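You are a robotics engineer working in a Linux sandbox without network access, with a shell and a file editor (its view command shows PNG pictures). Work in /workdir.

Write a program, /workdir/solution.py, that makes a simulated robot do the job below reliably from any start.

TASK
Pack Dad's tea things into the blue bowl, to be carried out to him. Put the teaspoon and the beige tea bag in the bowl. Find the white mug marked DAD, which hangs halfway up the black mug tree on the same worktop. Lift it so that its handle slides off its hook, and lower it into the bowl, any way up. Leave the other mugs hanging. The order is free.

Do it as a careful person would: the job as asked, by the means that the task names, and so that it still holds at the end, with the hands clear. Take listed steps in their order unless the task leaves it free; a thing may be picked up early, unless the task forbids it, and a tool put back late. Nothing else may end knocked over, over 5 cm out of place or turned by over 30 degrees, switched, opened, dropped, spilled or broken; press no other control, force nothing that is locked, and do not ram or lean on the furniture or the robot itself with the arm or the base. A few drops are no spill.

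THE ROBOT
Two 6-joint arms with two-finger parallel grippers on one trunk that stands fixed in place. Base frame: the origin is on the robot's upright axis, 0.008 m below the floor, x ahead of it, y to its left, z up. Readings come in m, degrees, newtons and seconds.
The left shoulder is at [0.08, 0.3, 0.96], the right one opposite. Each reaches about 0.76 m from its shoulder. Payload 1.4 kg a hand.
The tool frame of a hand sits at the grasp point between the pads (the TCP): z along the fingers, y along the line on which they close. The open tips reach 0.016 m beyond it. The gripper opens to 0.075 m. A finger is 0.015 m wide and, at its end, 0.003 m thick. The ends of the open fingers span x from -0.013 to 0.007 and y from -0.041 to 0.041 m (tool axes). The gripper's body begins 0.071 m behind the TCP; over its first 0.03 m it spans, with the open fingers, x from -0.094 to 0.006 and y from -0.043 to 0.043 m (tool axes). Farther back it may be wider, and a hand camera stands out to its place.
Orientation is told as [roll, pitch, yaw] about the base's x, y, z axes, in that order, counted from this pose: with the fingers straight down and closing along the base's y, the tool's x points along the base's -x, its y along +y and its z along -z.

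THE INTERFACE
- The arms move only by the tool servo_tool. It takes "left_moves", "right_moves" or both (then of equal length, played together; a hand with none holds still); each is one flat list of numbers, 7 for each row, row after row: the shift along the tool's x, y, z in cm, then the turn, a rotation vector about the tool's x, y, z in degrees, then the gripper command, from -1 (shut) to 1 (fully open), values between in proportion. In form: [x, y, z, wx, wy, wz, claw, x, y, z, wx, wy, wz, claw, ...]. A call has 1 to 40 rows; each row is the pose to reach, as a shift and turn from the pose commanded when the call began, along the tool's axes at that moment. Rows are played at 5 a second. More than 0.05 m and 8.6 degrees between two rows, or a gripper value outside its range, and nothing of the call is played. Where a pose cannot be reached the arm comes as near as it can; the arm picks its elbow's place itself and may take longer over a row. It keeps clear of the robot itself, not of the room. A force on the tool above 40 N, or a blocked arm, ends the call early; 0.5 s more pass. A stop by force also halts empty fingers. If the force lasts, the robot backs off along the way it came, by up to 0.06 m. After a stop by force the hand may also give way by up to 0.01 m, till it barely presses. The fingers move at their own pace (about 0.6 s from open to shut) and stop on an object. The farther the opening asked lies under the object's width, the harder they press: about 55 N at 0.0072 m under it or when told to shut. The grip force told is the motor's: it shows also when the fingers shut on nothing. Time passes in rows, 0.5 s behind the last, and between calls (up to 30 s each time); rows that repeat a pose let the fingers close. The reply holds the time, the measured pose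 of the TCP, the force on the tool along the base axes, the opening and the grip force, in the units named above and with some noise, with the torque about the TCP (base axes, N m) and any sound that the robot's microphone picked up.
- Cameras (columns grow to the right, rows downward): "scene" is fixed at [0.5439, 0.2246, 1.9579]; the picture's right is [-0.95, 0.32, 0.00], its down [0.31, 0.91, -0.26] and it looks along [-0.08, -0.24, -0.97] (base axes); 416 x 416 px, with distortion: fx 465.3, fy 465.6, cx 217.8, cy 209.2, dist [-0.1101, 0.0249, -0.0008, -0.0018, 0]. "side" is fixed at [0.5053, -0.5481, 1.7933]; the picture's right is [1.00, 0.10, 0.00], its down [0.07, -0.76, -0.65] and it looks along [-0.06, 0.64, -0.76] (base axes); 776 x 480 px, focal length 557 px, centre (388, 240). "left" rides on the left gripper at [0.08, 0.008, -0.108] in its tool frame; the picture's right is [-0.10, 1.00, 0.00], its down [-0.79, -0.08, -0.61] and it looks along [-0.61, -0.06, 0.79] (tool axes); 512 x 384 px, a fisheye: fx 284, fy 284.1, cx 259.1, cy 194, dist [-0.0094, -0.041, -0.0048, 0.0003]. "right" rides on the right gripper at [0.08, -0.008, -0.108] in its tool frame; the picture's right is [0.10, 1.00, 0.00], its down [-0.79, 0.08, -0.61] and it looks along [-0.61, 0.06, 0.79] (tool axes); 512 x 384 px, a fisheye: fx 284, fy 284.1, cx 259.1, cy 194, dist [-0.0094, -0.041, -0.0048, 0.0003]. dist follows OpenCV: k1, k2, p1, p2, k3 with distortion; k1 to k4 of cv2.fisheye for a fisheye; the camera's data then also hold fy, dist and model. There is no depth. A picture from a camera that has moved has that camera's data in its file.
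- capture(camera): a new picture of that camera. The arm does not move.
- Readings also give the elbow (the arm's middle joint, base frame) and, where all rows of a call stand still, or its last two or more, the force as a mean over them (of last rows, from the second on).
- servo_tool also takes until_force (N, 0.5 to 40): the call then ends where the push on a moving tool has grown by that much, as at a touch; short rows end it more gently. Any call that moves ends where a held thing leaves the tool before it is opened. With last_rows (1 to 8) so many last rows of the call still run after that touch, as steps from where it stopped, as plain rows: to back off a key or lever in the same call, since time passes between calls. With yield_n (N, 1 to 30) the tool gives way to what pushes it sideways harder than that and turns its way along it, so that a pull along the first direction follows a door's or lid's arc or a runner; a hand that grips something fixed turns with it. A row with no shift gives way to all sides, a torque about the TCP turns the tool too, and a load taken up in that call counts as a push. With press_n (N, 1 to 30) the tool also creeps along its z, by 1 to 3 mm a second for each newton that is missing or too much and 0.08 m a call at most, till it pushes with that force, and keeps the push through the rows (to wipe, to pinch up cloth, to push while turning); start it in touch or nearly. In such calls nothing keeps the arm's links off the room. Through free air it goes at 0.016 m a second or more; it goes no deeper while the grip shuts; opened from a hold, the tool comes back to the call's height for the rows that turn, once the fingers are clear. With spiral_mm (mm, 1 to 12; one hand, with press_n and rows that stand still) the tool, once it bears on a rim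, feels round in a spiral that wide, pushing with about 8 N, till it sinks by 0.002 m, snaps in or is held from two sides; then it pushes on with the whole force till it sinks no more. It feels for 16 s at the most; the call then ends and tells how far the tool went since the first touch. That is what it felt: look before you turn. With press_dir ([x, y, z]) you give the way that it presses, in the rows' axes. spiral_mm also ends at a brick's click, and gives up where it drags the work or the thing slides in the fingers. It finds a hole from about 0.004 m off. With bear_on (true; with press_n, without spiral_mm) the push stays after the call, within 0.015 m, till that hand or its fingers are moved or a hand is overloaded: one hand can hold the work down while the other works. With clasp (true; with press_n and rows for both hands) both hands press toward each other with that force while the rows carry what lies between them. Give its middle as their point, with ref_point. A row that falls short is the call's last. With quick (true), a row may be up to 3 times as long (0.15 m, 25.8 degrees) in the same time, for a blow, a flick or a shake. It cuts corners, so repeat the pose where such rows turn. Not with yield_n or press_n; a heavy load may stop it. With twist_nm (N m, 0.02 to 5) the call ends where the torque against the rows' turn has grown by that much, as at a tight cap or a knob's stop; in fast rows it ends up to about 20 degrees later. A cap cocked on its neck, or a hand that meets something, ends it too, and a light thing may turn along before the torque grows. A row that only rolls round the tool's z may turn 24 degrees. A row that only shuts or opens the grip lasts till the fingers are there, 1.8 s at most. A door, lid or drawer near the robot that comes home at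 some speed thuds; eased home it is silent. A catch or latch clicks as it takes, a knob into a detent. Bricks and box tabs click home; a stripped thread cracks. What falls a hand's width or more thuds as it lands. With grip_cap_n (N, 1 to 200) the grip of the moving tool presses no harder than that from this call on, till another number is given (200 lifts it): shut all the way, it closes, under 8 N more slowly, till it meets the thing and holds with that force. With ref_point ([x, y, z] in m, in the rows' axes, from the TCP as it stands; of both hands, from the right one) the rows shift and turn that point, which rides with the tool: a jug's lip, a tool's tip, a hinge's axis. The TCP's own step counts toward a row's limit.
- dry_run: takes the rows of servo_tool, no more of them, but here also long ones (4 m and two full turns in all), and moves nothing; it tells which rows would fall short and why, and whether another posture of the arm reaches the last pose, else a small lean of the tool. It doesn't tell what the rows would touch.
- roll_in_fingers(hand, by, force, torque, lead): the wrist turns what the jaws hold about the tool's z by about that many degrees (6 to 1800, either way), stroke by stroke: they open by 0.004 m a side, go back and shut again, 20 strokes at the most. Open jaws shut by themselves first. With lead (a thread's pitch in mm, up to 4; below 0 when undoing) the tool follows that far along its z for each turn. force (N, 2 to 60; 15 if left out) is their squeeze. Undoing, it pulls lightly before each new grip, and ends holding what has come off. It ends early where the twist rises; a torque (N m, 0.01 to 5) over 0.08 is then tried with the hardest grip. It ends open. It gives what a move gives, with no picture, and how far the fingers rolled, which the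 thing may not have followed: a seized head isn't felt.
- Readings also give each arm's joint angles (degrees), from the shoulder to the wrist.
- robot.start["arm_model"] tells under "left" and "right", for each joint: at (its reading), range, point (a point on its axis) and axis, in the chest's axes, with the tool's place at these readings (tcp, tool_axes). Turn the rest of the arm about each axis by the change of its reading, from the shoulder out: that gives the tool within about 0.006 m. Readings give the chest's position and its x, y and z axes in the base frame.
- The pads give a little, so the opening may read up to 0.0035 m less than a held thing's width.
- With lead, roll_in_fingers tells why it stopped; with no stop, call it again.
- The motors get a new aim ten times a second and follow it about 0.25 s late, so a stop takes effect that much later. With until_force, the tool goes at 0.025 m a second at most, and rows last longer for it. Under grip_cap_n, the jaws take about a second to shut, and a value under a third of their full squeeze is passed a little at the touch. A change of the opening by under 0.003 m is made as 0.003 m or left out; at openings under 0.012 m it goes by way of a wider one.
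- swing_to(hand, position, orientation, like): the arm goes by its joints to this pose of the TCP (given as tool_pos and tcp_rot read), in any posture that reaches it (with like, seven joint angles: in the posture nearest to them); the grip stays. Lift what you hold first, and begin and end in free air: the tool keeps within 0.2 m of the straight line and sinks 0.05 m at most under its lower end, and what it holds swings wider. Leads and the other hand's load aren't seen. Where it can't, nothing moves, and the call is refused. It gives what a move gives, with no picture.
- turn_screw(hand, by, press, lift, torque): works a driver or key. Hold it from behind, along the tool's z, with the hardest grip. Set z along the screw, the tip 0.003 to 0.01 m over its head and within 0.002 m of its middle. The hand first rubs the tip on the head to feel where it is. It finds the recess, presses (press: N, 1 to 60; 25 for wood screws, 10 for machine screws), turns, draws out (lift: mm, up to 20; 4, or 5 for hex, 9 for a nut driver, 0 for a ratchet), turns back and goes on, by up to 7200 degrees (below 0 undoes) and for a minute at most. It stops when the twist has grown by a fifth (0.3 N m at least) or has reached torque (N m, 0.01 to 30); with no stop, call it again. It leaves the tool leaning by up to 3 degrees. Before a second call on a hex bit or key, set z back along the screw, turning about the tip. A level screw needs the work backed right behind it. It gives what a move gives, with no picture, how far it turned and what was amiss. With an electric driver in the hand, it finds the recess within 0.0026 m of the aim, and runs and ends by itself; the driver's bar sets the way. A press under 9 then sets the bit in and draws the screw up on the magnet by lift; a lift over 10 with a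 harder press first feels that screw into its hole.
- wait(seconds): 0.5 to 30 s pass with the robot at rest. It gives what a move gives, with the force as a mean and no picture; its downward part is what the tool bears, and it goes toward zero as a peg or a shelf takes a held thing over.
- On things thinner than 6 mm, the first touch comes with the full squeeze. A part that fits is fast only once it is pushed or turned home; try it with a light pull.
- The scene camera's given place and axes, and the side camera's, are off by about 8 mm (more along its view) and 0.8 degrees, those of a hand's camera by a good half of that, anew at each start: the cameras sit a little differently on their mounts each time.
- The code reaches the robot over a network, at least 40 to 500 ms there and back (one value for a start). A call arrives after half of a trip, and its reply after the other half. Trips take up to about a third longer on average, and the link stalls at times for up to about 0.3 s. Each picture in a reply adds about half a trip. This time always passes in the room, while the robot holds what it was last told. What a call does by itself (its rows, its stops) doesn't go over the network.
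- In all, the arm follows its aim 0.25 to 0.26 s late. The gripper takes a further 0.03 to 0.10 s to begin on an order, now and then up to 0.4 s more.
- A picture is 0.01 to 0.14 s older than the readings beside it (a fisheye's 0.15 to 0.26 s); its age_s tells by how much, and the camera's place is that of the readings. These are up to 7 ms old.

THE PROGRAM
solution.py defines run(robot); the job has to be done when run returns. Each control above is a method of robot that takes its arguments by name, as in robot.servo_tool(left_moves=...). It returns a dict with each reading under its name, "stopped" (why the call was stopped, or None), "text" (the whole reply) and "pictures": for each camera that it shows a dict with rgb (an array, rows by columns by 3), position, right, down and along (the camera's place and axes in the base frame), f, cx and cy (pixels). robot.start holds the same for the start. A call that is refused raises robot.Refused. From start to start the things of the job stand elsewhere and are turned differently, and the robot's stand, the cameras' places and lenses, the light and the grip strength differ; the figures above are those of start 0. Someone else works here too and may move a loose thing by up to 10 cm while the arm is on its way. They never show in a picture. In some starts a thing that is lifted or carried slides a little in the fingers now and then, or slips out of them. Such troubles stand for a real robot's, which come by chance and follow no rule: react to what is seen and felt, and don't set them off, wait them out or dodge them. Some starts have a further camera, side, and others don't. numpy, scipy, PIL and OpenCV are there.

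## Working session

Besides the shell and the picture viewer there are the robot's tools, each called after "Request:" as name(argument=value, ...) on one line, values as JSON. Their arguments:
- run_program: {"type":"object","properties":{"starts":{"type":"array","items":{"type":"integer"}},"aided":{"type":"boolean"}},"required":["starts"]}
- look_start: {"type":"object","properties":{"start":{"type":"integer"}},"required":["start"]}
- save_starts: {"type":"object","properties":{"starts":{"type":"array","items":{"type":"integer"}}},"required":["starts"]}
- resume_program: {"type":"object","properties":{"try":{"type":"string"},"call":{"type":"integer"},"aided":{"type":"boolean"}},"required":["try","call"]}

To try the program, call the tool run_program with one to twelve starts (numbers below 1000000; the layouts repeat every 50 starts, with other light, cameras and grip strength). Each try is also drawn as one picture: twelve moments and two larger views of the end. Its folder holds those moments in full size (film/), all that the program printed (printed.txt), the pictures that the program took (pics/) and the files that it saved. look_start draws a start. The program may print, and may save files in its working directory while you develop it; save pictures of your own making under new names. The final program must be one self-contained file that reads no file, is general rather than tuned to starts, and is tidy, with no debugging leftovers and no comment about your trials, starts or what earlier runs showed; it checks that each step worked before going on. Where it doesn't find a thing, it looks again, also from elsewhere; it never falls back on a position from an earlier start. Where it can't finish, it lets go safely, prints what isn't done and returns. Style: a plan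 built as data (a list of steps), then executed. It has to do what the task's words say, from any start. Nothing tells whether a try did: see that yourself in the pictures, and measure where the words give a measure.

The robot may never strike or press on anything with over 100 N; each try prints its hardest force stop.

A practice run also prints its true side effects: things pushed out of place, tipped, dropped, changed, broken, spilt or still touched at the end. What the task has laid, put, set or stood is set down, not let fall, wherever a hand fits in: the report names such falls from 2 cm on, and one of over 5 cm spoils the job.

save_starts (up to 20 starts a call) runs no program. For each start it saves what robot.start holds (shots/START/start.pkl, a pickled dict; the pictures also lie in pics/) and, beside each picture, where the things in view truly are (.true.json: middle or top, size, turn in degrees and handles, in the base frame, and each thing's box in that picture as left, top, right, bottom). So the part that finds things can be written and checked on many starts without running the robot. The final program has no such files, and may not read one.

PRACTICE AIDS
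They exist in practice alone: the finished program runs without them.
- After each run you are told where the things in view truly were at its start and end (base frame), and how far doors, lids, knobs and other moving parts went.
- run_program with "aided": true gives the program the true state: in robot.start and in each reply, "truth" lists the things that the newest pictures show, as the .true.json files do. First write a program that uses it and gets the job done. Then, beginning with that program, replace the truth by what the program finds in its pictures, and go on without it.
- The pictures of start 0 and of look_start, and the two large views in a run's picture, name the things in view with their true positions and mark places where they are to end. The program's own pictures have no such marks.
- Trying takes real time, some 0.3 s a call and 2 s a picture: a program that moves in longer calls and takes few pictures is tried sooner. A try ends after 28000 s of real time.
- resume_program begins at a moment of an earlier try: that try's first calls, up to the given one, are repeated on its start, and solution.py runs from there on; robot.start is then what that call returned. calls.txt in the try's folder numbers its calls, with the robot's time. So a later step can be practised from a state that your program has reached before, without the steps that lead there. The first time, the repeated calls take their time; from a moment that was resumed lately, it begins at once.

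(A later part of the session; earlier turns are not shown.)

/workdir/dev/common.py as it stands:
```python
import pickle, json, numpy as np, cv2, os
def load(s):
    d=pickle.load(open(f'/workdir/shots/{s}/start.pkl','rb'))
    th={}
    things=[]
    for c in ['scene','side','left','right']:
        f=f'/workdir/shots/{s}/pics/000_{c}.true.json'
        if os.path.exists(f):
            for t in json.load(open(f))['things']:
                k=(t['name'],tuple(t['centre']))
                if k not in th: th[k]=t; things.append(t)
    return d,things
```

View /workdir/runs/003_start38/pics/000_side.png

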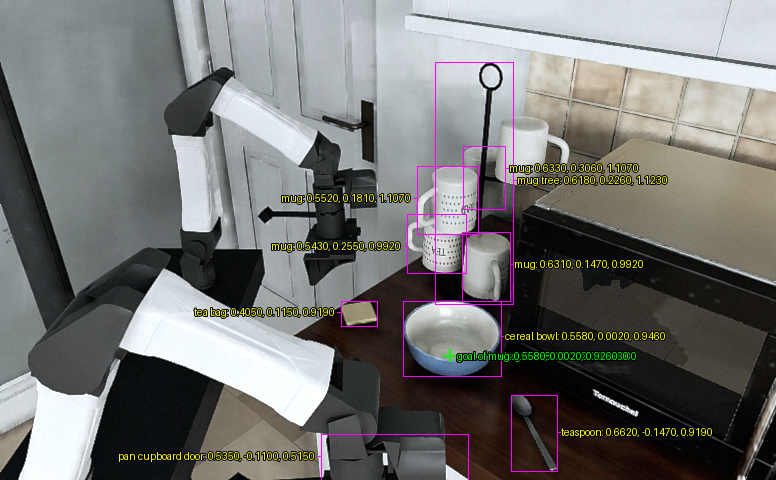

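```bash
cd /workdir; python3 - <<'E'
import sys; sys.path.insert(0,'dev')
from common import *
np.set_printoptions(precision=3,suppress=True,linewidth=200)
S=list(range(40,50))+[88,138,50,100]
for s in S:
    d,th=load(s)
    g=lambda n:[t for t in th if t['name']==n]
    sp,bw,tb=g('teaspoon')[0],g('cereal bowl')[0],g('tea bag')[0]
    z=bw['foot_top_z'][0]
    m=[t for t in g('mug') if abs(t['centre'][2]-z-0.19)<0.02][0]
    a=np.radians(m['yaw']-165); R=np.array([[np.cos(a),np.sin(a)],[-np.sin(a),np.cos(a)]])
    rel=lambda t:R@(np.array(t['centre'][:2])-m['centre'][:2])
    print(s,'z',z,'mug',m['centre'],m['yaw'],'| sp',sp['centre'][:2],sp['yaw'],sp['tilt'],'bw',bw['centre'][:2],'tb',tb['centre'][:2],tb['tilt'],'| rel',rel(sp),rel(bw),rel(tb),[rel(t) for t in g('microwave door')], list(d['pictures']))
P=np.array([load(s)[0]['left_tool_pos']+load(s)[0]['right_tool_pos']+load(s)[0]['left_tcp_rot']+load(s)[0]['right_tcp_rot'] for s in range(50)])
print(P.min(0),P.max(0))
ims=[load(s)[0]['pictures']['scene']['rgb'] for s in S+[0]]
cv2.imwrite(f'dev/z.png',np.vstack([np.hstack(ims[i*5:i*5+5]) for i in range(3)])[...,::-1])
for s in [0,50,100,38]:
    d,th=load(s)
    for c in ['left','right']: print(s,c,{k:v for k,v in d['pictures'][c].items() if k in('f','cx','cy','dist')},d['pictures'][c]['rgb'].shape)
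E
```

```text
40 z 0.917 mug [0.747, 0.162, 1.108] 160.0 | sp [0.621, -0.183] -137.0 0 bw [0.584, 0.029] tb [0.681, 0.182] 0 | rel [-0.095 -0.355] [-0.151 -0.147] [-0.067  0.014] [array([-0.025, -0.403])] ['scene', 'right', 'left', 'side']
41 z 0.913 mug [0.765, 0.164, 1.104] 166.0 | sp [0.554, -0.083] 22.0 0 bw [0.629, 0.11] tb [0.545, 0.233] 0 | rel [-0.215 -0.243] [-0.137 -0.052] [-0.219  0.073] [array([-0.072, -0.375])] ['scene', 'right', 'left', 'side']
42 z 0.909 mug [0.732, 0.106, 1.1] 162.0 | sp [0.54, -0.169] -62.0 0 bw [0.546, -0.004] tb [0.61, 0.143] 0 | rel [-0.177 -0.285] [-0.18 -0.12] [-0.124  0.031] [array([-0.068, -0.375])] ['scene', 'right', 'left', 'side']
43 z 0.916 mug [0.587, 0.159, 1.107] -150.0 | sp [0.686, -0.173] -141.0 0 bw [0.579, -0.02] tb [0.496, 0.069] 0 | rel [-0.165 -0.305] [-0.132 -0.121] [-0.128  0.001] [] ['scene', 'right', 'left', 'side']
44 z 0.907 mug [0.677, 0.051, 1.098] 160.0 | sp [0.504, -0.319] 111.0 0 bw [0.53, -0.107] tb [0.56, 0.176] 0 | rel [-0.14  -0.384] [-0.133 -0.17 ] [-0.127  0.114] [array([-0.023, -0.343])] ['scene', 'right', 'left', 'side']
45 z 0.917 mug [0.733, 0.214, 1.108] 165.0 | sp [0.527, -0.114] -14.0 0 bw [0.557, 0.049] tb [0.562, 0.255] 0 | rel [-0.206 -0.328] [-0.176 -0.165] [-0.171  0.041] [array([-0.081, -0.375])] ['scene', 'right', 'left', 'side']
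46 z 0.912 mug [0.673, 0.182, 1.103] 164.0 | sp [0.492, -0.138] 97.0 0 bw [0.54, 0.063] tb [0.492, 0.193] 0 | rel [-0.175 -0.323] [-0.131 -0.121] [-0.181  0.008] [array([-0.022, -0.344])] ['scene', 'right', 'left', 'side']
47 z 0.918 mug [0.709, 0.242, 1.109] 164.0 | sp [0.536, -0.165] 91.0 0 bw [0.547, 0.111] tb [0.648, 0.255] 0 | rel [-0.166 -0.41 ] [-0.16  -0.134] [-0.061  0.012] [array([-0.024, -0.432])] ['scene', 'right', 'left', 'side']
48 z 0.908 mug [0.679, 0.142, 1.099] 165.0 | sp [0.541, -0.204] 67.0 0 bw [0.547, 0.021] tb [0.547, 0.214] 0 | rel [-0.138 -0.346] [-0.132 -0.121] [-0.132  0.072] [array([ 0.004, -0.375])] ['scene', 'right', 'left', 'side']
49 z 0.909 mug [0.691, 0.19, 1.1] 161.0 | sp [0.537, -0.139] 160.0 0 bw [0.52, 0.056] tb [0.634, 0.203] 0 | rel [-0.131 -0.339] [-0.161 -0.146] [-0.058  0.009] [array([-0.022, -0.452])] ['scene', 'right', 'left', 'side']
88 z 0.916 mug [0.552, 0.181, 1.107] -146.0 | sp [0.662, -0.147] 103.0 0 bw [0.558, 0.002] tb [0.405, 0.115] 0 | rel [-0.175 -0.298] [-0.131 -0.122] [-0.146  0.068] [] ['scene', 'right', 'left', 'side']
138 z 0.916 mug [0.552, 0.181, 1.107] -146.0 | sp [0.662, -0.147] 103.0 0 bw [0.558, 0.002] tb [0.405, 0.115] 0 | rel [-0.175 -0.298] [-0.131 -0.122] [-0.146  0.068] [] ['scene', 'right', 'left', 'side']
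50 z 0.917 mug [0.66, 0.201, 1.108] 165.0 | sp [0.524, -0.188] -176.0 0 bw [0.52, 0.035] tb [0.577, 0.169] 0 | rel [-0.136 -0.389] [-0.14  -0.166] [-0.083 -0.032] [array([-0.026, -0.422])] ['scene', 'right', 'left', 'side']
100 z 0.917 mug [0.66, 0.201, 1.108] 165.0 | sp [0.524, -0.188] -176.0 0 bw [0.52, 0.035] tb [0.577, 0.169] 0 | rel [-0.136 -0.389] [-0.14  -0.166] [-0.083 -0.032] [array([-0.026, -0.422])] ['scene', 'right', 'left', 'side']
[ 0.302  0.297  0.884  0.303 -0.558  0.884 -0.5   -0.7   -0.7   -0.7   -0.7   -0.1  ] [ 0.401  0.303  0.892  0.399 -0.297  0.888  0.7    0.9    0.4    0.5    0.9    0.7  ]
0 left {'f': 284.0, 'cx': 259.1, 'cy': 194.0, 'dist': array([-0.009, -0.041, -0.005,  0.   ])} (384, 512, 3)
0 right {'f': 284.0, 'cx': 259.1, 'cy': 194.0, 'dist': array([-0.009, -0.041, -0.005,  0.   ])} (384, 512, 3)
50 left {'f': 284.0, 'cx': 259.1, 'cy': 194.0, 'dist': array([-0.009, -0.041, -0.005,  0.   ])} (384, 512, 3)
50 right {'f': 284.0, 'cx': 259.1, 'cy': 194.0, 'dist': array([-0.009, -0.041, -0.005,  0.   ])} (384, 512, 3)
100 left {'f': 284.0, 'cx': 259.1, 'cy': 194.0, 'dist': array([-0.009, -0.041, -0.005,  0.   ])} (384, 512, 3)
100 right {'f': 284.0, 'cx': 259.1, 'cy': 194.0, 'dist': array([-0.009, -0.041, -0.005,  0.   ])} (384, 512, 3)
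38 left {'f': 284.0, 'cx': 259.1, 'cy': 194.0, 'dist': array([-0.009, -0.041, -0.005,  0.   ])} (384, 512, 3)
38 right {'f': 284.0, 'cx': 259.1, 'cy': 194.0, 'dist': array([-0.009, -0.041, -0.005,  0.   ])} (384, 512, 3)
```

View /workdir/dev/z.png

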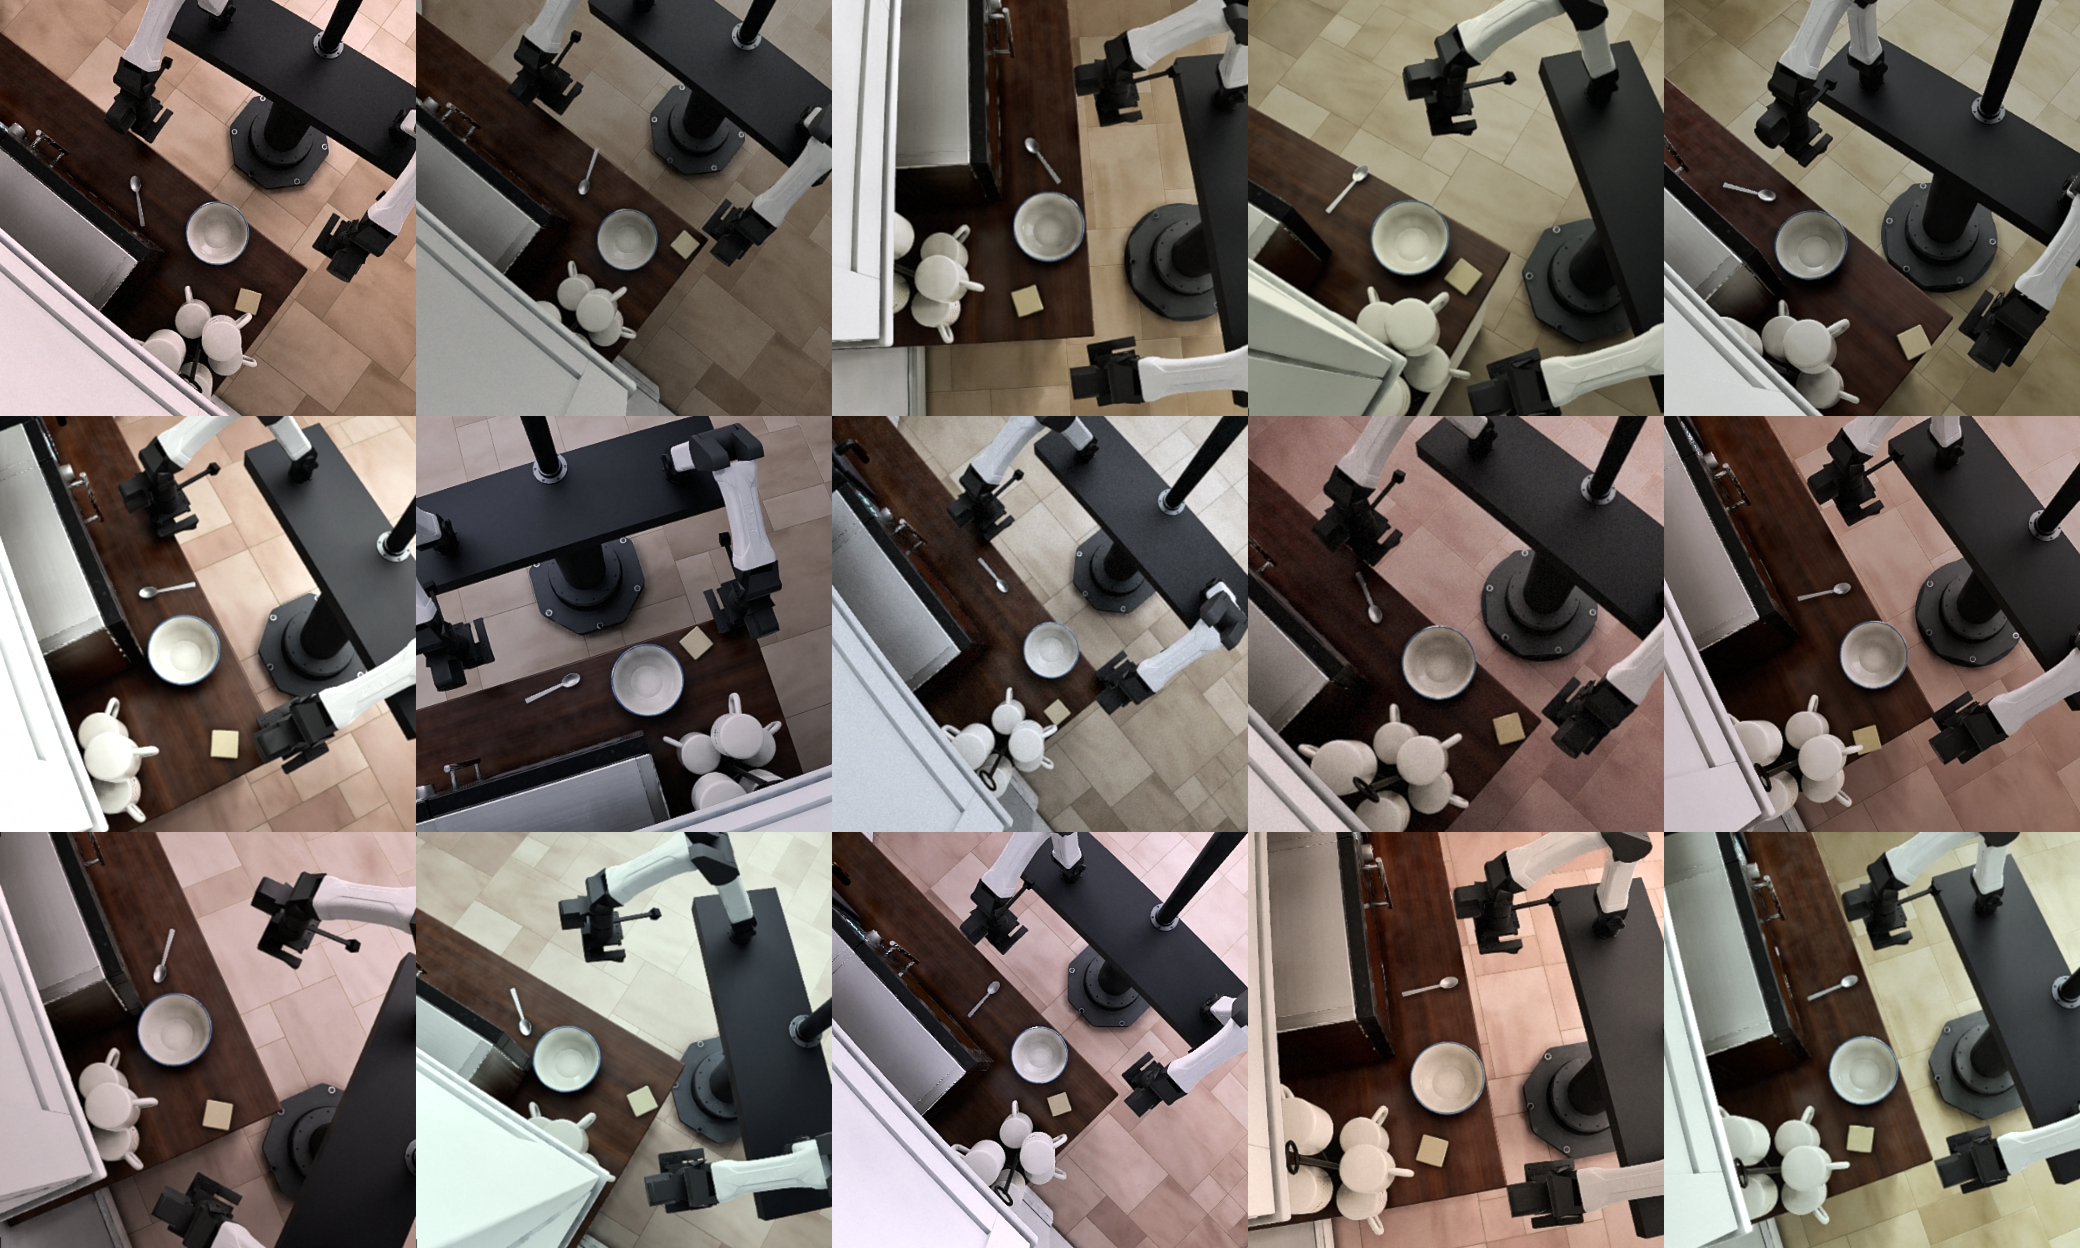

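```bash
cd /workdir; cat > dev/base.py <<'E'
import numpy as np, cv2, json, pickle
from scipy.spatial.transform import Rotation as Rot
DOWN=np.diag([-1.,1.,-1.])
def rpy(a): return Rot.from_euler('xyz',a,degrees=True).as_matrix()@DOWN
def to_rpy(R): return Rot.from_matrix(R@DOWN).as_euler('xyz',degrees=True)
def rv(v): return cv2.Rodrigues(np.asarray(v,float))[0]
def vr(R): return Rot.from_matrix(R).as_rotvec()
def unit(v): v=np.asarray(v,float); return v/np.linalg.norm(v)
class Kin:
    def __init__(s,start,h):
        m=start['arm_model'][h]; k=[0,1,3,4,5,6]
        c=np.array(start['chest position'])
        s.at=np.radians(np.array(m['at'])[k]); s.rng=np.radians(np.array(m['range'])[k])
        s.pt=np.array(m['point'])[k]+c; s.ax=np.array([unit(a) for a in np.array(m['axis'])[k]])
        s.p0=np.array(m['tcp'])+c; s.R0=rpy(start[h+'_tcp_rot'])
    def fk(s,q):
        R=np.eye(3); t=np.zeros(3); P=[];A=[]
        for i in range(6):
            P.append(R@s.pt[i]+t); A.append(R@s.ax[i])
            r=rv(s.ax[i]*(q[i]-s.at[i])); t=t+R@(s.pt[i]-r@s.pt[i]); R=R@r
        return R@s.p0+t,R@s.R0,np.array(P),np.array(A)
    def ik(s,p,R,q=None,margin=0.05):
        q=(s.at if q is None else q).copy()
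        for it in range(60):
            x,X,P,A=s.fk(q)
            e=np.r_[p-x,0.2*vr(R@X.T)]
            if np.linalg.norm(e)<2e-4: return q
            J=np.vstack([np.cross(A,x-P).T,0.2*A.T])
            dq=J.T@np.linalg.solve(J@J.T+1e-4*np.eye(6),e)
            dq*=min(1,0.4/np.abs(dq).max())
            q=np.clip(q+dq,s.rng[:,0]+margin,s.rng[:,1]-margin)
        return None
def aim(az,tilt,roll=0):
    "fingers lean out by tilt towards azimuth az"
    return Rot.from_euler('ZY',[az,-tilt],degrees=True).as_matrix()@DOWN@rv([0,0,np.radians(roll)])
class Arm:
    def __init__(s,robot,h,log):
        s.r=robot;s.h=h;s.log=log;s.last=robot.start;s.claw=1.;s.k=Kin(robot.start,h)
    def pose(s): return np.array(s.last[s.h+'_tool_pos']),rpy(s.last[s.h+'_tcp_rot'])
    def move(s,p=None,R=None,claw=None,step=0.03,turn=7,hold=1,tag='',**kw):
        p0,R0=s.pose(); p=p0 if p is None else np.array(p,float); R=R0 if R is None else R
        if claw is not None: s.claw=claw
        d=R0.T@(p-p0); w=np.degrees(vr(R0.T@R))
        n=int(max(1,np.ceil(np.linalg.norm(d)/step),np.ceil(np.linalg.norm(w)/turn)))
        rows=[]
        for i in list(range(1,n+1))+[n]*hold: rows+=list(d*100*i/n)+list(w*i/n)+[s.claw]
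        s.last=s.r.servo_tool(**{s.h+'_moves':[float(x) for x in rows]},**kw)
        s.note(tag,p,R); return s.last
    def note(s,tag,p=None,R=None):
        L=s.last;h=s.h;p1,R1=s.pose()
        print(tag,h,'t',L['time_s'],'pos',p1,'err',None if p is None else np.round((p1-p)*1000,1),None if R is None else np.round(np.degrees(vr(R1@R.T)),1),'F',L[h+'_wrist_force'],'w',L[h+'_width'],'g',L[h+'_gripper_force'],L['stopped'],list(L.get('pictures',{})))
        s.log.append((tag,h,L))
E
cat > dev/ex1.py <<'E'
def run(robot):
    log=[]
    L=Arm(robot,'left',log); Rr=Arm(robot,'right',log)
    try:
        T=robot.start['truth']; print(T if isinstance(T,dict) else T[0])
        L.move([0.33,0.3,1.10],tag='up'); print(L.last['text'])
        Rr.move([0.33,-0.3,1.10],tag='up')
        L.move([0.42,0.22,1.12],aim(-20,45),tag='a')
        L.move([0.45,0.22,1.12],aim(-15,70),tag='b')
        L.move([0.50,0.24,1.13],aim(-15,45),tag='c')
        L.move([0.55,0.23,1.14],aim(-15,45),tag='d')
        L.move([0.55,0.12,1.12],aim(-30,25),tag='e')
        L.move([0.52,0.10,1.06],aim(-30,25),tag='f')
        L.move([0.55,0.07,1.05],aim(-30,35),tag='g')
        L.move([0.45,0.2,1.05],aim(-15,45),tag='h')
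        L.move([0.35,0.3,1.1],aim(0,25),tag='i')
        Rr.move([0.45,-0.2,1.08],aim(15,30),tag='j')
        Rr.move([0.52,-0.2,1.02],aim(5,30),tag='k')
        Rr.move([0.52,-0.19,0.97],aim(5,30),tag='l')
        Rr.move([0.45,-0.1,1.1],aim(35,30),tag='m')
        Rr.move([0.52,0.0,1.1],aim(40,45),tag='n')
        Rr.move([0.45,-0.1,1.1],aim(35,30),tag='o')
        print(Rr.last['text'])
        c=robot.capture(camera='right'); print(c.keys(), c['text'])
    finally:
        pickle.dump(log,open('log.pkl','wb'))
E
cat dev/base.py dev/ex1.py > solution.py
python3 - <<'E'
import sys; sys.path.insert(0,'dev')
from common import *; from base import *
d,th=load(0); k=Kin(d,'left')
for z in [0.92,1.1]:
  for t in [0,10,20,30,45,60,90]:
    out=[]
    for roll in [0,60,90,110]:
        ok=[x for x in np.arange(0.3,0.9,0.01) if k.ik(np.array([x,0.3,z]),aim(0,t,roll)) is not None]
        out.append((round(min(ok),2),round(max(ok),2)) if ok else None)
    print(z,t,[tuple(map(float,o)) if o else o for o in out])
E
```

```text
0.92 0 [(0.3, 0.49), (0.3, 0.51), (0.3, 0.53), (0.3, 0.55)]
0.92 10 [(0.3, 0.55), (0.3, 0.57), (0.3, 0.59), (0.3, 0.61)]
0.92 20 [(0.3, 0.59), (0.3, 0.61), (0.3, 0.64), (0.3, 0.65)]
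0.92 30 [(0.3, 0.64), (0.3, 0.66), (0.3, 0.68), (0.3, 0.7)]
0.92 45 [(0.3, 0.7), (0.3, 0.72), (0.3, 0.74), (0.3, 0.76)]
0.92 60 [(0.3, 0.76), (0.3, 0.78), (0.34, 0.79), (0.36, 0.8)]
0.92 90 [(0.51, 0.83), (0.55, 0.83), (0.58, 0.83), (0.59, 0.83)]
1.1 0 [None, None, None, None]
1.1 10 [None, None, None, None]
1.1 20 [(0.3, 0.39), (0.3, 0.44), (0.3, 0.48), (0.3, 0.5)]
1.1 30 [(0.3, 0.51), (0.3, 0.54), (0.3, 0.57), (0.3, 0.59)]
1.1 45 [(0.3, 0.6), (0.3, 0.63), (0.3, 0.66), (0.3, 0.67)]
1.1 60 [(0.3, 0.68), (0.3, 0.71), (0.3, 0.73), (0.3, 0.74)]
1.1 90 [(0.3, 0.8), (0.3, 0.8), (0.3, 0.81), (0.3, 0.81)]
```

```bash
cd /workdir; cat > dev/ex1.py <<'E'
def run(robot):
    log=[]
    L=Arm(robot,'left',log); Rr=Arm(robot,'right',log)
    try:
        T=robot.start['truth']; print(T if isinstance(T,dict) else T[0])
        L.move([0.33,0.3,1.05],aim(0,30),tag='up'); print(L.last['text'])
        Rr.move([0.33,-0.3,1.05],aim(0,30),tag='up')
        L.move([0.42,0.22,1.12],aim(-15,45),tag='a')
        L.move([0.45,0.22,1.12],aim(-15,70),tag='b')
        L.move([0.50,0.24,1.13],aim(-15,45),tag='c')
        L.move([0.55,0.23,1.14],aim(-15,45),tag='d')
        L.move([0.50,0.12,1.10],aim(-30,35),tag='e')
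        L.move([0.52,0.07,1.05],aim(-30,30),tag='f')
        L.move([0.53,0.17,0.99],aim(-15,35),tag='g')
        L.move([0.45,0.2,1.05],aim(-15,45),tag='h')
        L.move([0.35,0.3,1.05],aim(0,25),tag='i')
        Rr.move([0.45,-0.2,1.08],aim(15,30),tag='j')
        Rr.move([0.52,-0.2,1.02],aim(5,30),tag='k')
        Rr.move([0.52,-0.19,0.97],aim(5,30),tag='l')
        Rr.move([0.45,-0.1,1.08],aim(35,35),tag='m')
        Rr.move([0.52,0.0,1.1],aim(40,45),tag='n')
        Rr.move([0.40,0.0,1.1],aim(85,70),tag='o')
        L.move(claw=-1,hold=4,tag='shut')
        print(Rr.last['text'])
        c=robot.capture(camera='right'); print(c.keys(), c['text']); log.append(('cap','right',c))
    finally:
        pickle.dump(log,open('log.pkl','wb'))
E
cat dev/base.py dev/ex1.py > solution.py
```

```text
(no output)
```

Request:
run_program(starts=[0], aided=true)

```text
start 0: the program ran to its end; ended at 34 s after 19 calls; force stops 0; side effects: none; picture: runs/005_start0/film.png
truly, at the start (base frame, m): teaspoon middle [0.524, -0.188, 0.921], turned -176.0 degrees; cereal bowl middle [0.52, 0.035, 0.948], turned -3.0 degrees; tea bag middle [0.577, 0.169, 0.921], turned 64.0 degrees; mug middle [0.66, 0.201, 1.108], turned 165.0 degrees; microwave stop button middle [0.616, -0.439, 0.964], slid to -0.0 (shut 0.0, open 0.002); microwave start button middle [0.616, -0.483, 0.964], slid to -0.0 (shut 0.0, open 0.002); microwave door middle [0.634, -0.221, 1.061], turned to 0.0 degrees (shut 0.0, open 100.0); microwave time dial middle [0.607, -0.461, 1.066], turned to 0.0 degrees (shut 0.0, open 330.0); mug middle [0.711, 0.256, 0.993], turned 110.0 degrees; mug middle [0.686, 0.118, 0.993], turned -130.0 degrees
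truly, at the end (base frame, m): teaspoon middle [0.524, -0.188, 0.921], turned -176.0 degrees; cereal bowl middle [0.549, 0.095, 0.948], turned 0.0 degrees; tea bag middle [0.577, 0.169, 0.921], turned 64.0 degrees; mug middle [0.66, 0.201, 1.108], turned 165.0 degrees; microwave door middle [0.634, -0.221, 1.061], turned to 0.0 degrees (shut 0.0, open 100.0); mug middle [0.686, 0.118, 0.993], turned -130.0 degrees; mug middle [0.711, 0.256, 0.993], turned 110.0 degrees; mug middle [0.765, 0.104, 1.193], turned -70.0 degrees; mug tree middle [0.737, 0.18, 1.125], turned -90.0 degrees
truly, parts that move: microwave stop button slides from 0 (shut) to 2 (open) mm: -0 at the start, -0 to -0 on the way, -0 at the end; microwave start button slides from 0 (shut) to 2 (open) mm: -0 at the start, -0 to -0 on the way, -0 at the end; microwave door turns from 0 (shut) to 100 (open) degrees: 0 at the start, 0 to 0 on the way, 0 at the end; microwave time dial turns from 0 (shut) to 330 (open) degrees: 0 at the start, 0 to 0 on the way, 0 at the end
1  4.2] [-0.4 -1.3 -0.2] F [-4.8, -0.7, -4.9] w 0.0749 g 0.1 None []
d left t 11.0 pos [0.5516 0.2317 1.1365] err [ 1.6  1.7 -3.5] [ 0.1  0.3 -0. ] F [-7.7, 1.2, -7.2] w 0.0749 g 0.1 None []
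e left t 13.0 pos [0.5013 0.1219 1.1065] err [1.3 1.9 6.5] [-0.5 -0.6  0.4] F [3.8, -2.4, 4.7] w 0.0749 g 0.0 None []
f left t 14.5 pos [0.5128 0.0804 1.0589] err [-7.2 10.4  8.9] [-0.3 -0.8 -0.2] F [-3.5, 2.2, -1.2] w 0.0749 g 0.2 None []
g left t 16.3 pos [0.5302 0.1692 0.9819] err [ 0.2 -0.8 -8.1] [ 0.5  1.3 -0.5] F [4.5, -2.1, 0.9] w 0.0749 g 0.0 None []
h left t 18.1 pos [0.4482 0.198  1.0507] err [-1.8 -2.   0.7] [-0.1 -0.3  0.4] F [3.4, -1.2, 2.9] w 0.0749 g 0.0 None []
i left t 20.0 pos [0.3504 0.3025 1.0476] err [ 0.4  2.5 -2.4] [ 0.  -0.2  0.1] F [1.6, -0.9, 0.1] w 0.0749 g 0.0 None []
j right t 22.2 pos [ 0.4481 -0.2022  1.084 ] err [-1.9 -2.2  4. ] [ 0.1 -0.9 -0.7] F [-6.6, -2.8, -6.6] w 0.0749 g 0.0 None []
k right t 24.0 pos [ 0.5161 -0.1969  1.0226] err [-3.9  3.1  2.6] [-0.1  0.6  1.4] F [-5.8, -2.3, -3.5] w 0.0749 g 0.0 None []
l right t 25.3 pos [ 0.5249 -0.1924  0.9694] err [ 4.9 -2.4 -0.6] [ 0.2 -0.1 -0.7] F [3.7, 0.7, 1.1] w 0.0749 g 0.1 None []
m right t 27.5 pos [ 0.4512 -0.0988  1.0696] err [  1.2   1.2 -10.4] [-0.6  0.8 -0.6] F [-2.4, -1.5, -4.3] w 0.0749 g 0.0 None []
n right t 29.2 pos [ 0.5122 -0.0054  1.1135] err [-7.8 -5.4 13.5] [ 0.3 -1.4 -0. ] F [-6.0, -3.0, -2.4] w 0.0749 g 0.2 None []
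o right t 31.8 pos [0.4007 0.0029 1.0934] err [ 0.7  2.9 -6.6] [-0.8  1.9 -0. ] F [3.9, 2.0, 1.4] w 0.0749 g 0.1 None []
shut left t 34.0 pos [0.3504 0.3026 1.0476] err [0.  0.1 0. ] [0. 0. 0.] F [0.5, -0.9, -0.7] w 0.0 g 42.1 None []
time_s: 31.8
left_tool_pos: [0.3504, 0.3024, 1.0476]
left_tcp_rot: [0.0, -25.2, 0.1]
left_wrist_force: [1.9, -0.2, -0.3]
left_wrist_torque: [-0.01, -0.03, 0.05]
left_width: 0.0749
left_gripper_force: 0.1
left_joint angles: [-0.5, -8.0, 0.0, 97.4, 65.3, 89.8, -0.4]
left_elbow: [0.0428, 0.3001, 1.2211]
right_tool_pos: [0.4007, 0.0029, 1.0934]
right_tcp_rot: [5.1, -69.0, 80.2]
right_wrist_force: [3.9, 2.0, 1.4]
right_wrist_torque: [-0.02, 0.07, -0.05]
right_width: 0.0749
right_gripper_force: 0.1
right_joint angles: [26.2, 8.5, 0.0, 91.4, 27.0, 36.4, -29.2]
right_elbow: [0.1132, -0.274, 1.2209]
right joints allow a turn about the tool's z of: [150.0, -90.0]
chest position: [-0.0001, -0.0002, 0.9599]
chest axes: [[1.0, 0.0, 0.0], [0.0, 1.0, 0.0], [0.0, 0.0, 1.0]]
dict_keys(['stopped', 'text', 'taken', 'truth', 'pictures']) taken
```

View /workdir/runs/005_start0/film.png

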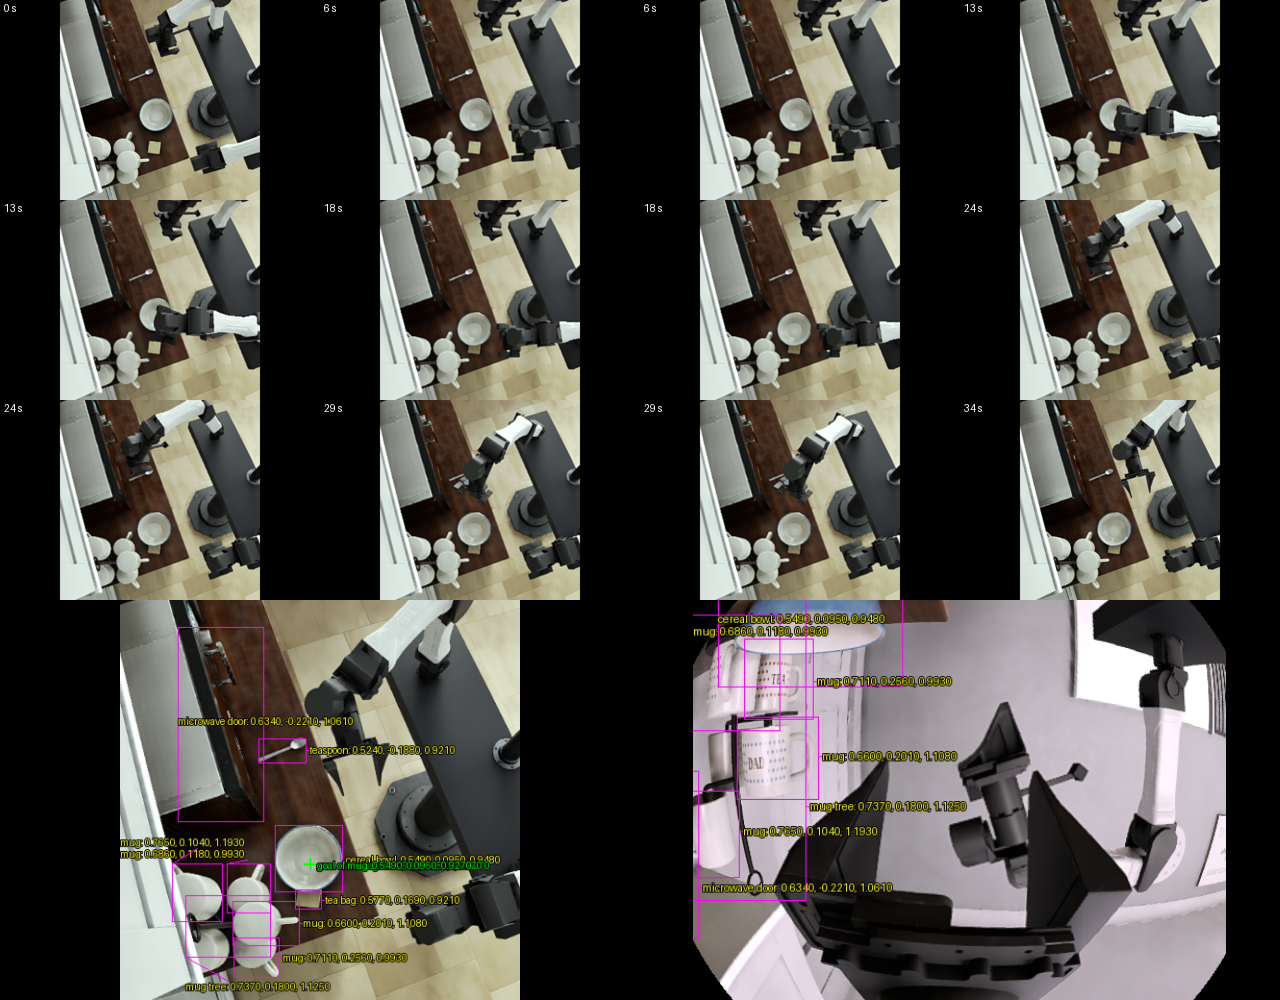

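```bash
cd /workdir; ls -R runs/005_start0 | head -40; head -c 2500 runs/005_start0/printed.txt | tail -c 1500; head -c 600 runs/005_start0/calls.txt
```

```text
runs/005_start0:
calls.txt
film
film.png
log.pkl
pics
printed.txt
solution.py

runs/005_start0/film:
00_0s.png
01_6s.png
02_6s.png
03_13s.png
04_13s.png
05_18s.png
06_18s.png
07_24s.png
08_24s.png
09_29s.png
10_29s.png
11_34s.png

runs/005_start0/pics:
000_left.json
000_left.png
000_right.json
000_right.png
000_scene.json
000_scene.png
000_side.json
000_side.png
024_right.json
024_right.png
0, 0.0], [0.0, 0.0, 1.0]]
up right t 4.2 pos [ 0.3318 -0.3007  1.0461] err [ 1.8 -0.7 -3.9] [0.1 0.5 0.1] F [-1.0, 0.2, -3.4] w 0.0749 g 0.1 None []
a left t 6.2 pos [0.4168 0.2208 1.1227] err [-3.2  0.8  2.7] [-0.3 -0.1  1.1] F [-4.2, 1.9, -5.8] w 0.0749 g 0.0 None []
b left t 8.0 pos [0.4534 0.2176 1.1208] err [ 3.4 -2.4  0.8] [ 0.3  0.4 -0.8] F [2.9, -2.1, 2.4] w 0.0749 g 0.0 None []
c left t 9.7 pos [0.4972 0.2401 1.1342] err [-2.8  0.1  4.2] [-0.4 -1.3 -0.2] F [-4.8, -0.7, -4.9] w 0.0749 g 0.1 None []
d left t 11.0 pos [0.5516 0.2317 1.1365] err [ 1.6  1.7 -3.5] [ 0.1  0.3 -0. ] F [-7.7, 1.2, -7.2] w 0.0749 g 0.1 None []
e left t 13.0 pos [0.5013 0.1219 1.1065] err [1.3 1.9 6.5] [-0.5 -0.6  0.4] F [3.8, -2.4, 4.7] w 0.0749 g 0.0 None []
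f left t 14.5 pos [0.5128 0.0804 1.0589] err [-7.2 10.4  8.9] [-0.3 -0.8 -0.2] F [-3.5, 2.2, -1.2] w 0.0749 g 0.2 None []
g left t 16.3 pos [0.5302 0.1692 0.9819] err [ 0.2 -0.8 -8.1] [ 0.5  1.3 -0.5] F [4.5, -2.1, 0.9] w 0.0749 g 0.0 None []
h left t 18.1 pos [0.4482 0.198  1.0507] err [-1.8 -2.   0.7] [-0.1 -0.3  0.4] F [3.4, -1.2, 2.9] w 0.0749 g 0.0 None []
i left t 20.0 pos [0.3504 0.3025 1.0476] err [ 0.4  2.5 -2.4] [ 0.  -0.2  0.1] F [1.6, -0.9, 0.1] w 0.0749 g 0.0 None []
j right t 22.2 pos [ 0.4481 -0.2022  1.084 ] err [-1.9 -2.2  4. ] [ 0.1 -0.9 -0.7] F [-6.6, -2.8, -6.6] w 0.0749 g 0.0 None []
k right t 24.0 pos [ 0.5161 -0.1969  1.0226] err [-3.9  3.1  2.6] [-0.1  0.6  1.4] F [-5.8, -2.3, -3.5] w 0.0749 g 0.0 None []
l right t1 2.1 s servo_tool
2 4.2 s servo_tool
3 6.2 s servo_tool
4 8.0 s servo_tool
5 9.7 s servo_tool
6 11.0 s servo_tool
7 13.0 s servo_tool
8 14.5 s servo_tool
9 16.3 s servo_tool
10 18.1 s servo_tool
11 20.0 s servo_tool
12 22.2 s servo_tool
13 24.0 s servo_tool
14 25.3 s servo_tool
15 27.5 s servo_tool
16 29.2 s servo_tool
17 31.8 s servo_tool
18 34.0 s servo_tool
19 34.2 s capture
```

```bash
cd /workdir; cat >> dev/base.py <<'E'
    def snap(s,tag='',cam=None):
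        c=s.r.capture(camera=cam or s.h); s.log.append(('pic_'+tag,cam or s.h,dict(c,reading=s.last))); return c
E
cat > dev/ex1.py <<'E'
def run(robot):
    log=[]
    L=Arm(robot,'left',log); Rr=Arm(robot,'right',log)
    def go(A,p,R,tag,**k):
        A.move(p,R,tag=tag,hold=3,**k); A.snap(tag)
    try:
        go(L,[0.33,0.3,1.05],aim(0,30),'up')
        go(Rr,[0.33,-0.3,1.05],aim(0,30),'up')
        go(L,[0.42,0.22,1.12],aim(-15,45),'a')
        go(L,[0.45,0.22,1.12],aim(-15,70),'b')
        go(L,[0.50,0.24,1.13],aim(-15,45),'c')
        go(L,[0.55,0.23,1.14],aim(-15,45),'d')
        go(L,[0.55,0.23,1.12],aim(-15,65),'d2')
        go(L,[0.50,0.12,1.10],aim(-30,35),'e')
        go(L,[0.55,0.07,1.08],aim(-30,35),'f')
        L.move([0.53,0.2,1.08],aim(-15,35))
        go(L,[0.56,0.2,0.99],aim(-15,35),'g')
        go(L,[0.45,0.2,1.05],aim(-15,45),'h')
        go(L,[0.35,0.2,1.1],aim(0,90),'i')
        go(Rr,[0.45,-0.2,1.08],aim(15,30),'j')
        go(Rr,[0.52,-0.2,1.02],aim(5,30),'k')
        go(Rr,[0.52,-0.19,0.97],aim(5,30),'l')
        go(Rr,[0.45,-0.1,1.08],aim(35,35),'m')
        go(Rr,[0.52,0.0,1.1],aim(40,45),'n')
        go(L,[0.40,0.2,1.1],aim(0,45),'i2')
        go(Rr,[0.36,0.03,1.08],aim(85,55),'o')
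        L.move(claw=-1,hold=4,tag='shut'); Rr.snap('shut'); L.snap('shutL')
        L.move([0.38,0.2,1.1],aim(0,45,90),tag='roll'); Rr.snap('roll')
        L.move(claw=1,hold=4,tag='open'); Rr.snap('rollopen')
        L.move([0.38,0.2,1.1],aim(0,45,0),tag='roll')
        L.move([0.38,0.2,1.1],aim(0,45,-90),tag='roll'); Rr.snap('roll2open')
    finally:
        pickle.dump(log,open('log.pkl','wb'))
E
cat dev/base.py dev/ex1.py > solution.py
```

```text
(no output)
```

Request:
run_program(starts=[0], aided=true)

```text
start 0: the program ran to its end; ended at 69 s after 49 calls; force stops 0; side effects: none; picture: runs/006_start0/film.png
truly, at the start (base frame, m): teaspoon middle [0.524, -0.188, 0.921], turned -176.0 degrees; cereal bowl middle [0.52, 0.035, 0.948], turned -3.0 degrees; tea bag middle [0.577, 0.169, 0.921], turned 64.0 degrees; mug middle [0.66, 0.201, 1.108], turned 165.0 degrees; microwave stop button middle [0.616, -0.439, 0.964], slid to -0.0 (shut 0.0, open 0.002); microwave start button middle [0.616, -0.483, 0.964], slid to -0.0 (shut 0.0, open 0.002); microwave door middle [0.634, -0.221, 1.061], turned to 0.0 degrees (shut 0.0, open 100.0); microwave time dial middle [0.607, -0.461, 1.066], turned to 0.0 degrees (shut 0.0, open 330.0); mug middle [0.711, 0.256, 0.993], turned 110.0 degrees; mug middle [0.686, 0.118, 0.993], turned -130.0 degrees
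truly, at the end (base frame, m): teaspoon middle [0.524, -0.188, 0.921], turned -176.0 degrees; cereal bowl middle [0.52, 0.035, 0.948], turned -3.0 degrees; tea bag middle [0.577, 0.169, 0.921], turned 64.0 degrees; mug middle [0.66, 0.201, 1.108], turned 165.0 degrees; mug middle [0.686, 0.118, 0.993], turned -130.0 degrees; mug middle [0.711, 0.256, 0.993], turned 110.0 degrees; microwave door middle [0.634, -0.221, 1.061], turned to 0.0 degrees (shut 0.0, open 100.0); mug tree middle [0.737, 0.18, 1.125], turned -90.0 degrees; mug middle [0.765, 0.104, 1.193], turned -70.0 degrees; mug middle [0.808, 0.22, 1.108], turned 30.0 degrees
truly, parts that move: microwave stop button slides from 0 (shut) to 2 (open) mm: -0 at the start, -0 to -0 on the way, -0 at the end; microwave start button slides from 0 (shut) to 2 (open) mm: -0 at the start, -0 to -0 on the way, -0 at the end; microwave door turns from 0 (shut) to 100 (open) degrees: 0 at the start, 0 to 0 on the way, 0 at the end; microwave time dial turns from 0 (shut) to 330 (open) degrees: 0 at the start, 0 to 0 on the way, 0 at the end; microwave turntable turns from 0 (shut) to 90 (open) degrees: 0 at the start, 0 to 0 on the way, 0 at the end
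3.9, -0.2, -3.9] w 0.0749 g 0.1 None []
d left t 15.6 pos [0.5509 0.2322 1.1397] err [ 0.9  2.2 -0.3] [ 0.1 -0.   0.1] F [-4.8, 0.4, -4.7] w 0.0749 g 0.0 None []
d2 left t 17.9 pos [0.5516 0.2283 1.1189] err [ 1.6 -1.7 -1.1] [ 0.6  0.8 -0.3] F [4.1, -0.7, 2.9] w 0.0749 g 0.0 None []
e left t 20.7 pos [0.499  0.121  1.1009] err [-1.   1.   0.9] [-1.  -0.4  0.3] F [-8.0, 1.8, -7.3] w 0.0749 g 0.0 None []
f left t 22.2 pos [0.516  0.1043 1.0948] err [-34.   34.3  14.8] [-0.6 -0.6 -0.4] F [-2.5, 1.6, -2.1] w 0.0749 g 0.0 None []
 left t 24.3 pos [0.5294 0.198  1.0712] err [-0.6 -2.  -8.8] [ 0.5  1.5 -0.1] F [6.8, -2.0, 3.3] w 0.0749 g 0.0 None []
g left t 26.3 pos [0.5594 0.2013 0.9947] err [-0.6  1.3  4.7] [ 0.1 -0.6  0.6] F [4.3, -1.2, 1.7] w 0.0749 g 0.1 None []
h left t 29.0 pos [0.4507 0.2008 1.0485] err [ 0.7  0.8 -1.5] [ 0.2  0.3 -0.3] F [4.8, -1.0, 2.3] w 0.0749 g 0.0 None []
i left t 32.1 pos [0.3501 0.1995 1.1032] err [ 0.1 -0.5  3.2] [-0.5 -0.4  0.2] F [1.2, 1.5, 3.9] w 0.0749 g 0.1 None []
j right t 35.0 pos [ 0.4469 -0.2006  1.0879] err [-3.1 -0.6  7.9] [ 0.2 -0.7 -0.2] F [-3.3, -1.2, -2.9] w 0.0749 g 0.1 None []
k right t 37.5 pos [ 0.5169 -0.1978  1.0174] err [-3.1  2.2 -2.6] [-0.3  0.4  1. ] F [-2.0, -0.4, -1.8] w 0.0749 g 0.1 None []
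l right t 39.7 pos [ 0.5222 -0.1923  0.9675] err [ 2.2 -2.3 -2.5] [ 0.1  0.1 -0.7] F [3.5, 1.0, 1.5] w 0.0749 g 0.1 None []
m right t 42.6 pos [ 0.4524 -0.0992  1.0744] err [ 2.4  0.8 -5.6] [-0.5  0.7 -0.4] F [-0.5, -0.7, -2.9] w 0.0749 g 0.1 None []
n right t 44.7 pos [ 0.5154 -0.0065  1.1112] err [-4.6 -6.5 11.2] [ 0.4 -1.4 -0. ] F [-3.7, -2.2, -2.7] w 0.0749 g 0.0 None []
i2 left t 47.9 pos [0.3989 0.2003 1.099 ] err [-1.1  0.3 -1. ] [ 0.1 -0.4 -0.2] F [-2.8, 0.6, -4.5] w 0.0749 g 0.0 None []
o right t 51.0 pos [0.3596 0.0308 1.0744] err [-0.4  0.8 -5.6] [-0.6  1.5 -0.7] F [3.8, 2.5, 2.7] w 0.0749 g 0.1 None []
shut left t 53.5 pos [0.3995 0.2006 1.0993] err [0.6 0.3 0.3] [0.1 0.1 0.1] F [-0.7, -0.4, 0.2] w 0.0 g 42.7 None []
roll left t 57.8 pos [0.381  0.1995 1.0984] err [ 1.  -0.5 -1.6] [-0.1  0.5  0.4] F [3.1, -1.5, 3.0] w 0.0 g 42.1 None []
open left t 60.7 pos [0.3806 0.1999 1.0989] err [-0.4  0.4  0.5] [-0.1 -0.1 -0.2] F [-0.6, 1.2, -1.3] w 0.0749 g 0.1 None []
roll left t 64.6 pos [0.3801 0.1992 1.0993] err [ 0.1 -0.8 -0.7] [ 0.6 -0.  -0.5] F [0.0, -0.8, 0.2] w 0.0749 g 0.1 None []
roll left t 68.2 pos [0.3792 0.2008 1.1014] err [-0.8  0.8  1.4] [-0.1  0.1  0.1] F [1.4, 0.2, 0.8] w 0.0749 g 0.1 None []
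```

```bash
cd /workdir; cat >> dev/common.py <<'E'
def pics(run):
    log=pickle.load(open(f'/workdir/runs/{run}/log.pkl','rb'))
    return [(t[4:],h,L['pictures'][h],L) for t,h,L in log if t.startswith('pic_')]
def sheet(ims,cols,fn='dev/z.png',labels=None,scale=1):
    ims=[np.ascontiguousarray(i.copy()) for i in ims]
    if labels:
        for i,l in zip(ims,labels): cv2.putText(i,str(l),(4,16),0,0.55,(255,255,0),2)
    while len(ims)%cols: ims.append(ims[0]*0)
    im=np.vstack([np.hstack(ims[i:i+cols]) for i in range(0,len(ims),cols)])
    if scale!=1: im=cv2.resize(im,None,fx=scale,fy=scale,interpolation=cv2.INTER_AREA if scale<1 else cv2.INTER_CUBIC)
    cv2.imwrite('/workdir/'+fn,im[...,::-1])
E
python3 - <<'E'
import sys; sys.path.insert(0,'dev')
from common import *
P=pics('006_start0')
sheet([p[2]['rgb'] for p in P[:16]],4,labels=[p[0] for p in P])
sheet([p[2]['rgb'] for p in P[16:] if p[0] not in ('i2',)][:8],4,'dev/z2.png',labels=[p[0] for p in P[16:] if p[0] not in ('i2',)])
print(P[3][3]['truth'])
E
```

```text
[{'name': 'teaspoon', 'centre': [0.524, -0.188, 0.921], 'size': [0.128, 0.022, 0.007], 'yaw': -176.0, 'tilt': 0, 'foot_top_z': [0.917, 0.924]}, {'name': 'cereal bowl', 'centre': [0.52, 0.035, 0.948], 'size': [0.15, 0.146, 0.061], 'yaw': -3.0, 'tilt': 0, 'foot_top_z': [0.917, 0.979]}, {'name': 'tea bag', 'centre': [0.577, 0.169, 0.921], 'size': [0.055, 0.055, 0.007], 'yaw': 64.0, 'tilt': 0, 'foot_top_z': [0.917, 0.924]}, {'name': 'mug', 'centre': [0.66, 0.201, 1.108], 'size': [0.117, 0.078, 0.092], 'yaw': 165.0, 'tilt': 180, 'foot_top_z': [1.062, 1.154], 'handles': [[0.61, 0.215, 1.102]]}, {'name': 'mug', 'centre': [0.686, 0.118, 0.993], 'size': [0.117, 0.078, 0.092], 'yaw': -130.0, 'tilt': 180, 'foot_top_z': [0.947, 1.039], 'handles': [[0.652, 0.079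, 0.987]]}, {'name': 'mug', 'centre': [0.711, 0.256, 0.993], 'size': [0.117, 0.078, 0.092], 'yaw': 110.0, 'tilt': 180, 'foot_top_z': [0.947, 1.039], 'handles': [[0.693, 0.304, 0.987]]}, {'name': 'mug tree', 'centre': [0.737, 0.18, 1.125], 'size': [0.15, 0.151, 0.414], 'yaw': -90.0, 'tilt': 0, 'foot_top_z': [0.917, 1.332]}, {'name': 'microwave door', 'centre': [0.634, -0.221, 1.061], 'handles': [[0.581, -0.376, 1.061]], 'moves': 'turns', 'axis': [0.0, 0.0, -1.0], 'pivot': [0.621, -0.039, 1.055], 'now': 0.0, 'shut_open': [0.0, 100.0]}, {'name': 'microwave time dial', 'centre': [0.607, -0.461, 1.066], 'handles': [[0.604, -0.461, 1.066]], 'moves': 'turns', 'axis': [1.0, -0.01, 0.0], 'pivot': [0.618, -0.461, 1.066], 'now': 0.0, 'shut_open': [0.0, 330.0]}, {'name': 'microwave stop button', 'centre': [0.616, -0.439, 0.964], 'handles': [[0.614, -0.439, 0.964]], 'moves': 'slides', 'axis': [1.0, -0.01, 0.0], 'now': -0.0, 'shut_open': [0.0, 0.002]}, {'name': 'mug', 'centre': [0.765, 0.104, 1.193], 'size': [0.117, 0.078, 0.092], 'yaw': -70.0, 'tilt': 180, 'foot_top_z': [1.147, 1.239], 'handles': [[0.782, 0.056, 1.187]]}, {'name': 'mug', 'centre': [0.808, 0.22, 1.108], 'size': [0.117, 0.078, 0.092], 'yaw': 30.0, 'tilt': 180, 'foot_top_z': [1.062, 1.154], 'handles': [[0.852, 0.245, 1.102]]}, {'name': 'microwave start button', 'centre': [0.616, -0.483, 0.964], 'handles': [[0.614, -0.483, 0.964]], 'moves': 'slides', 'axis': [1.0, -0.01, 0.0], 'now': -0.0, 'shut_open': [0.0, 0.002]}]
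```

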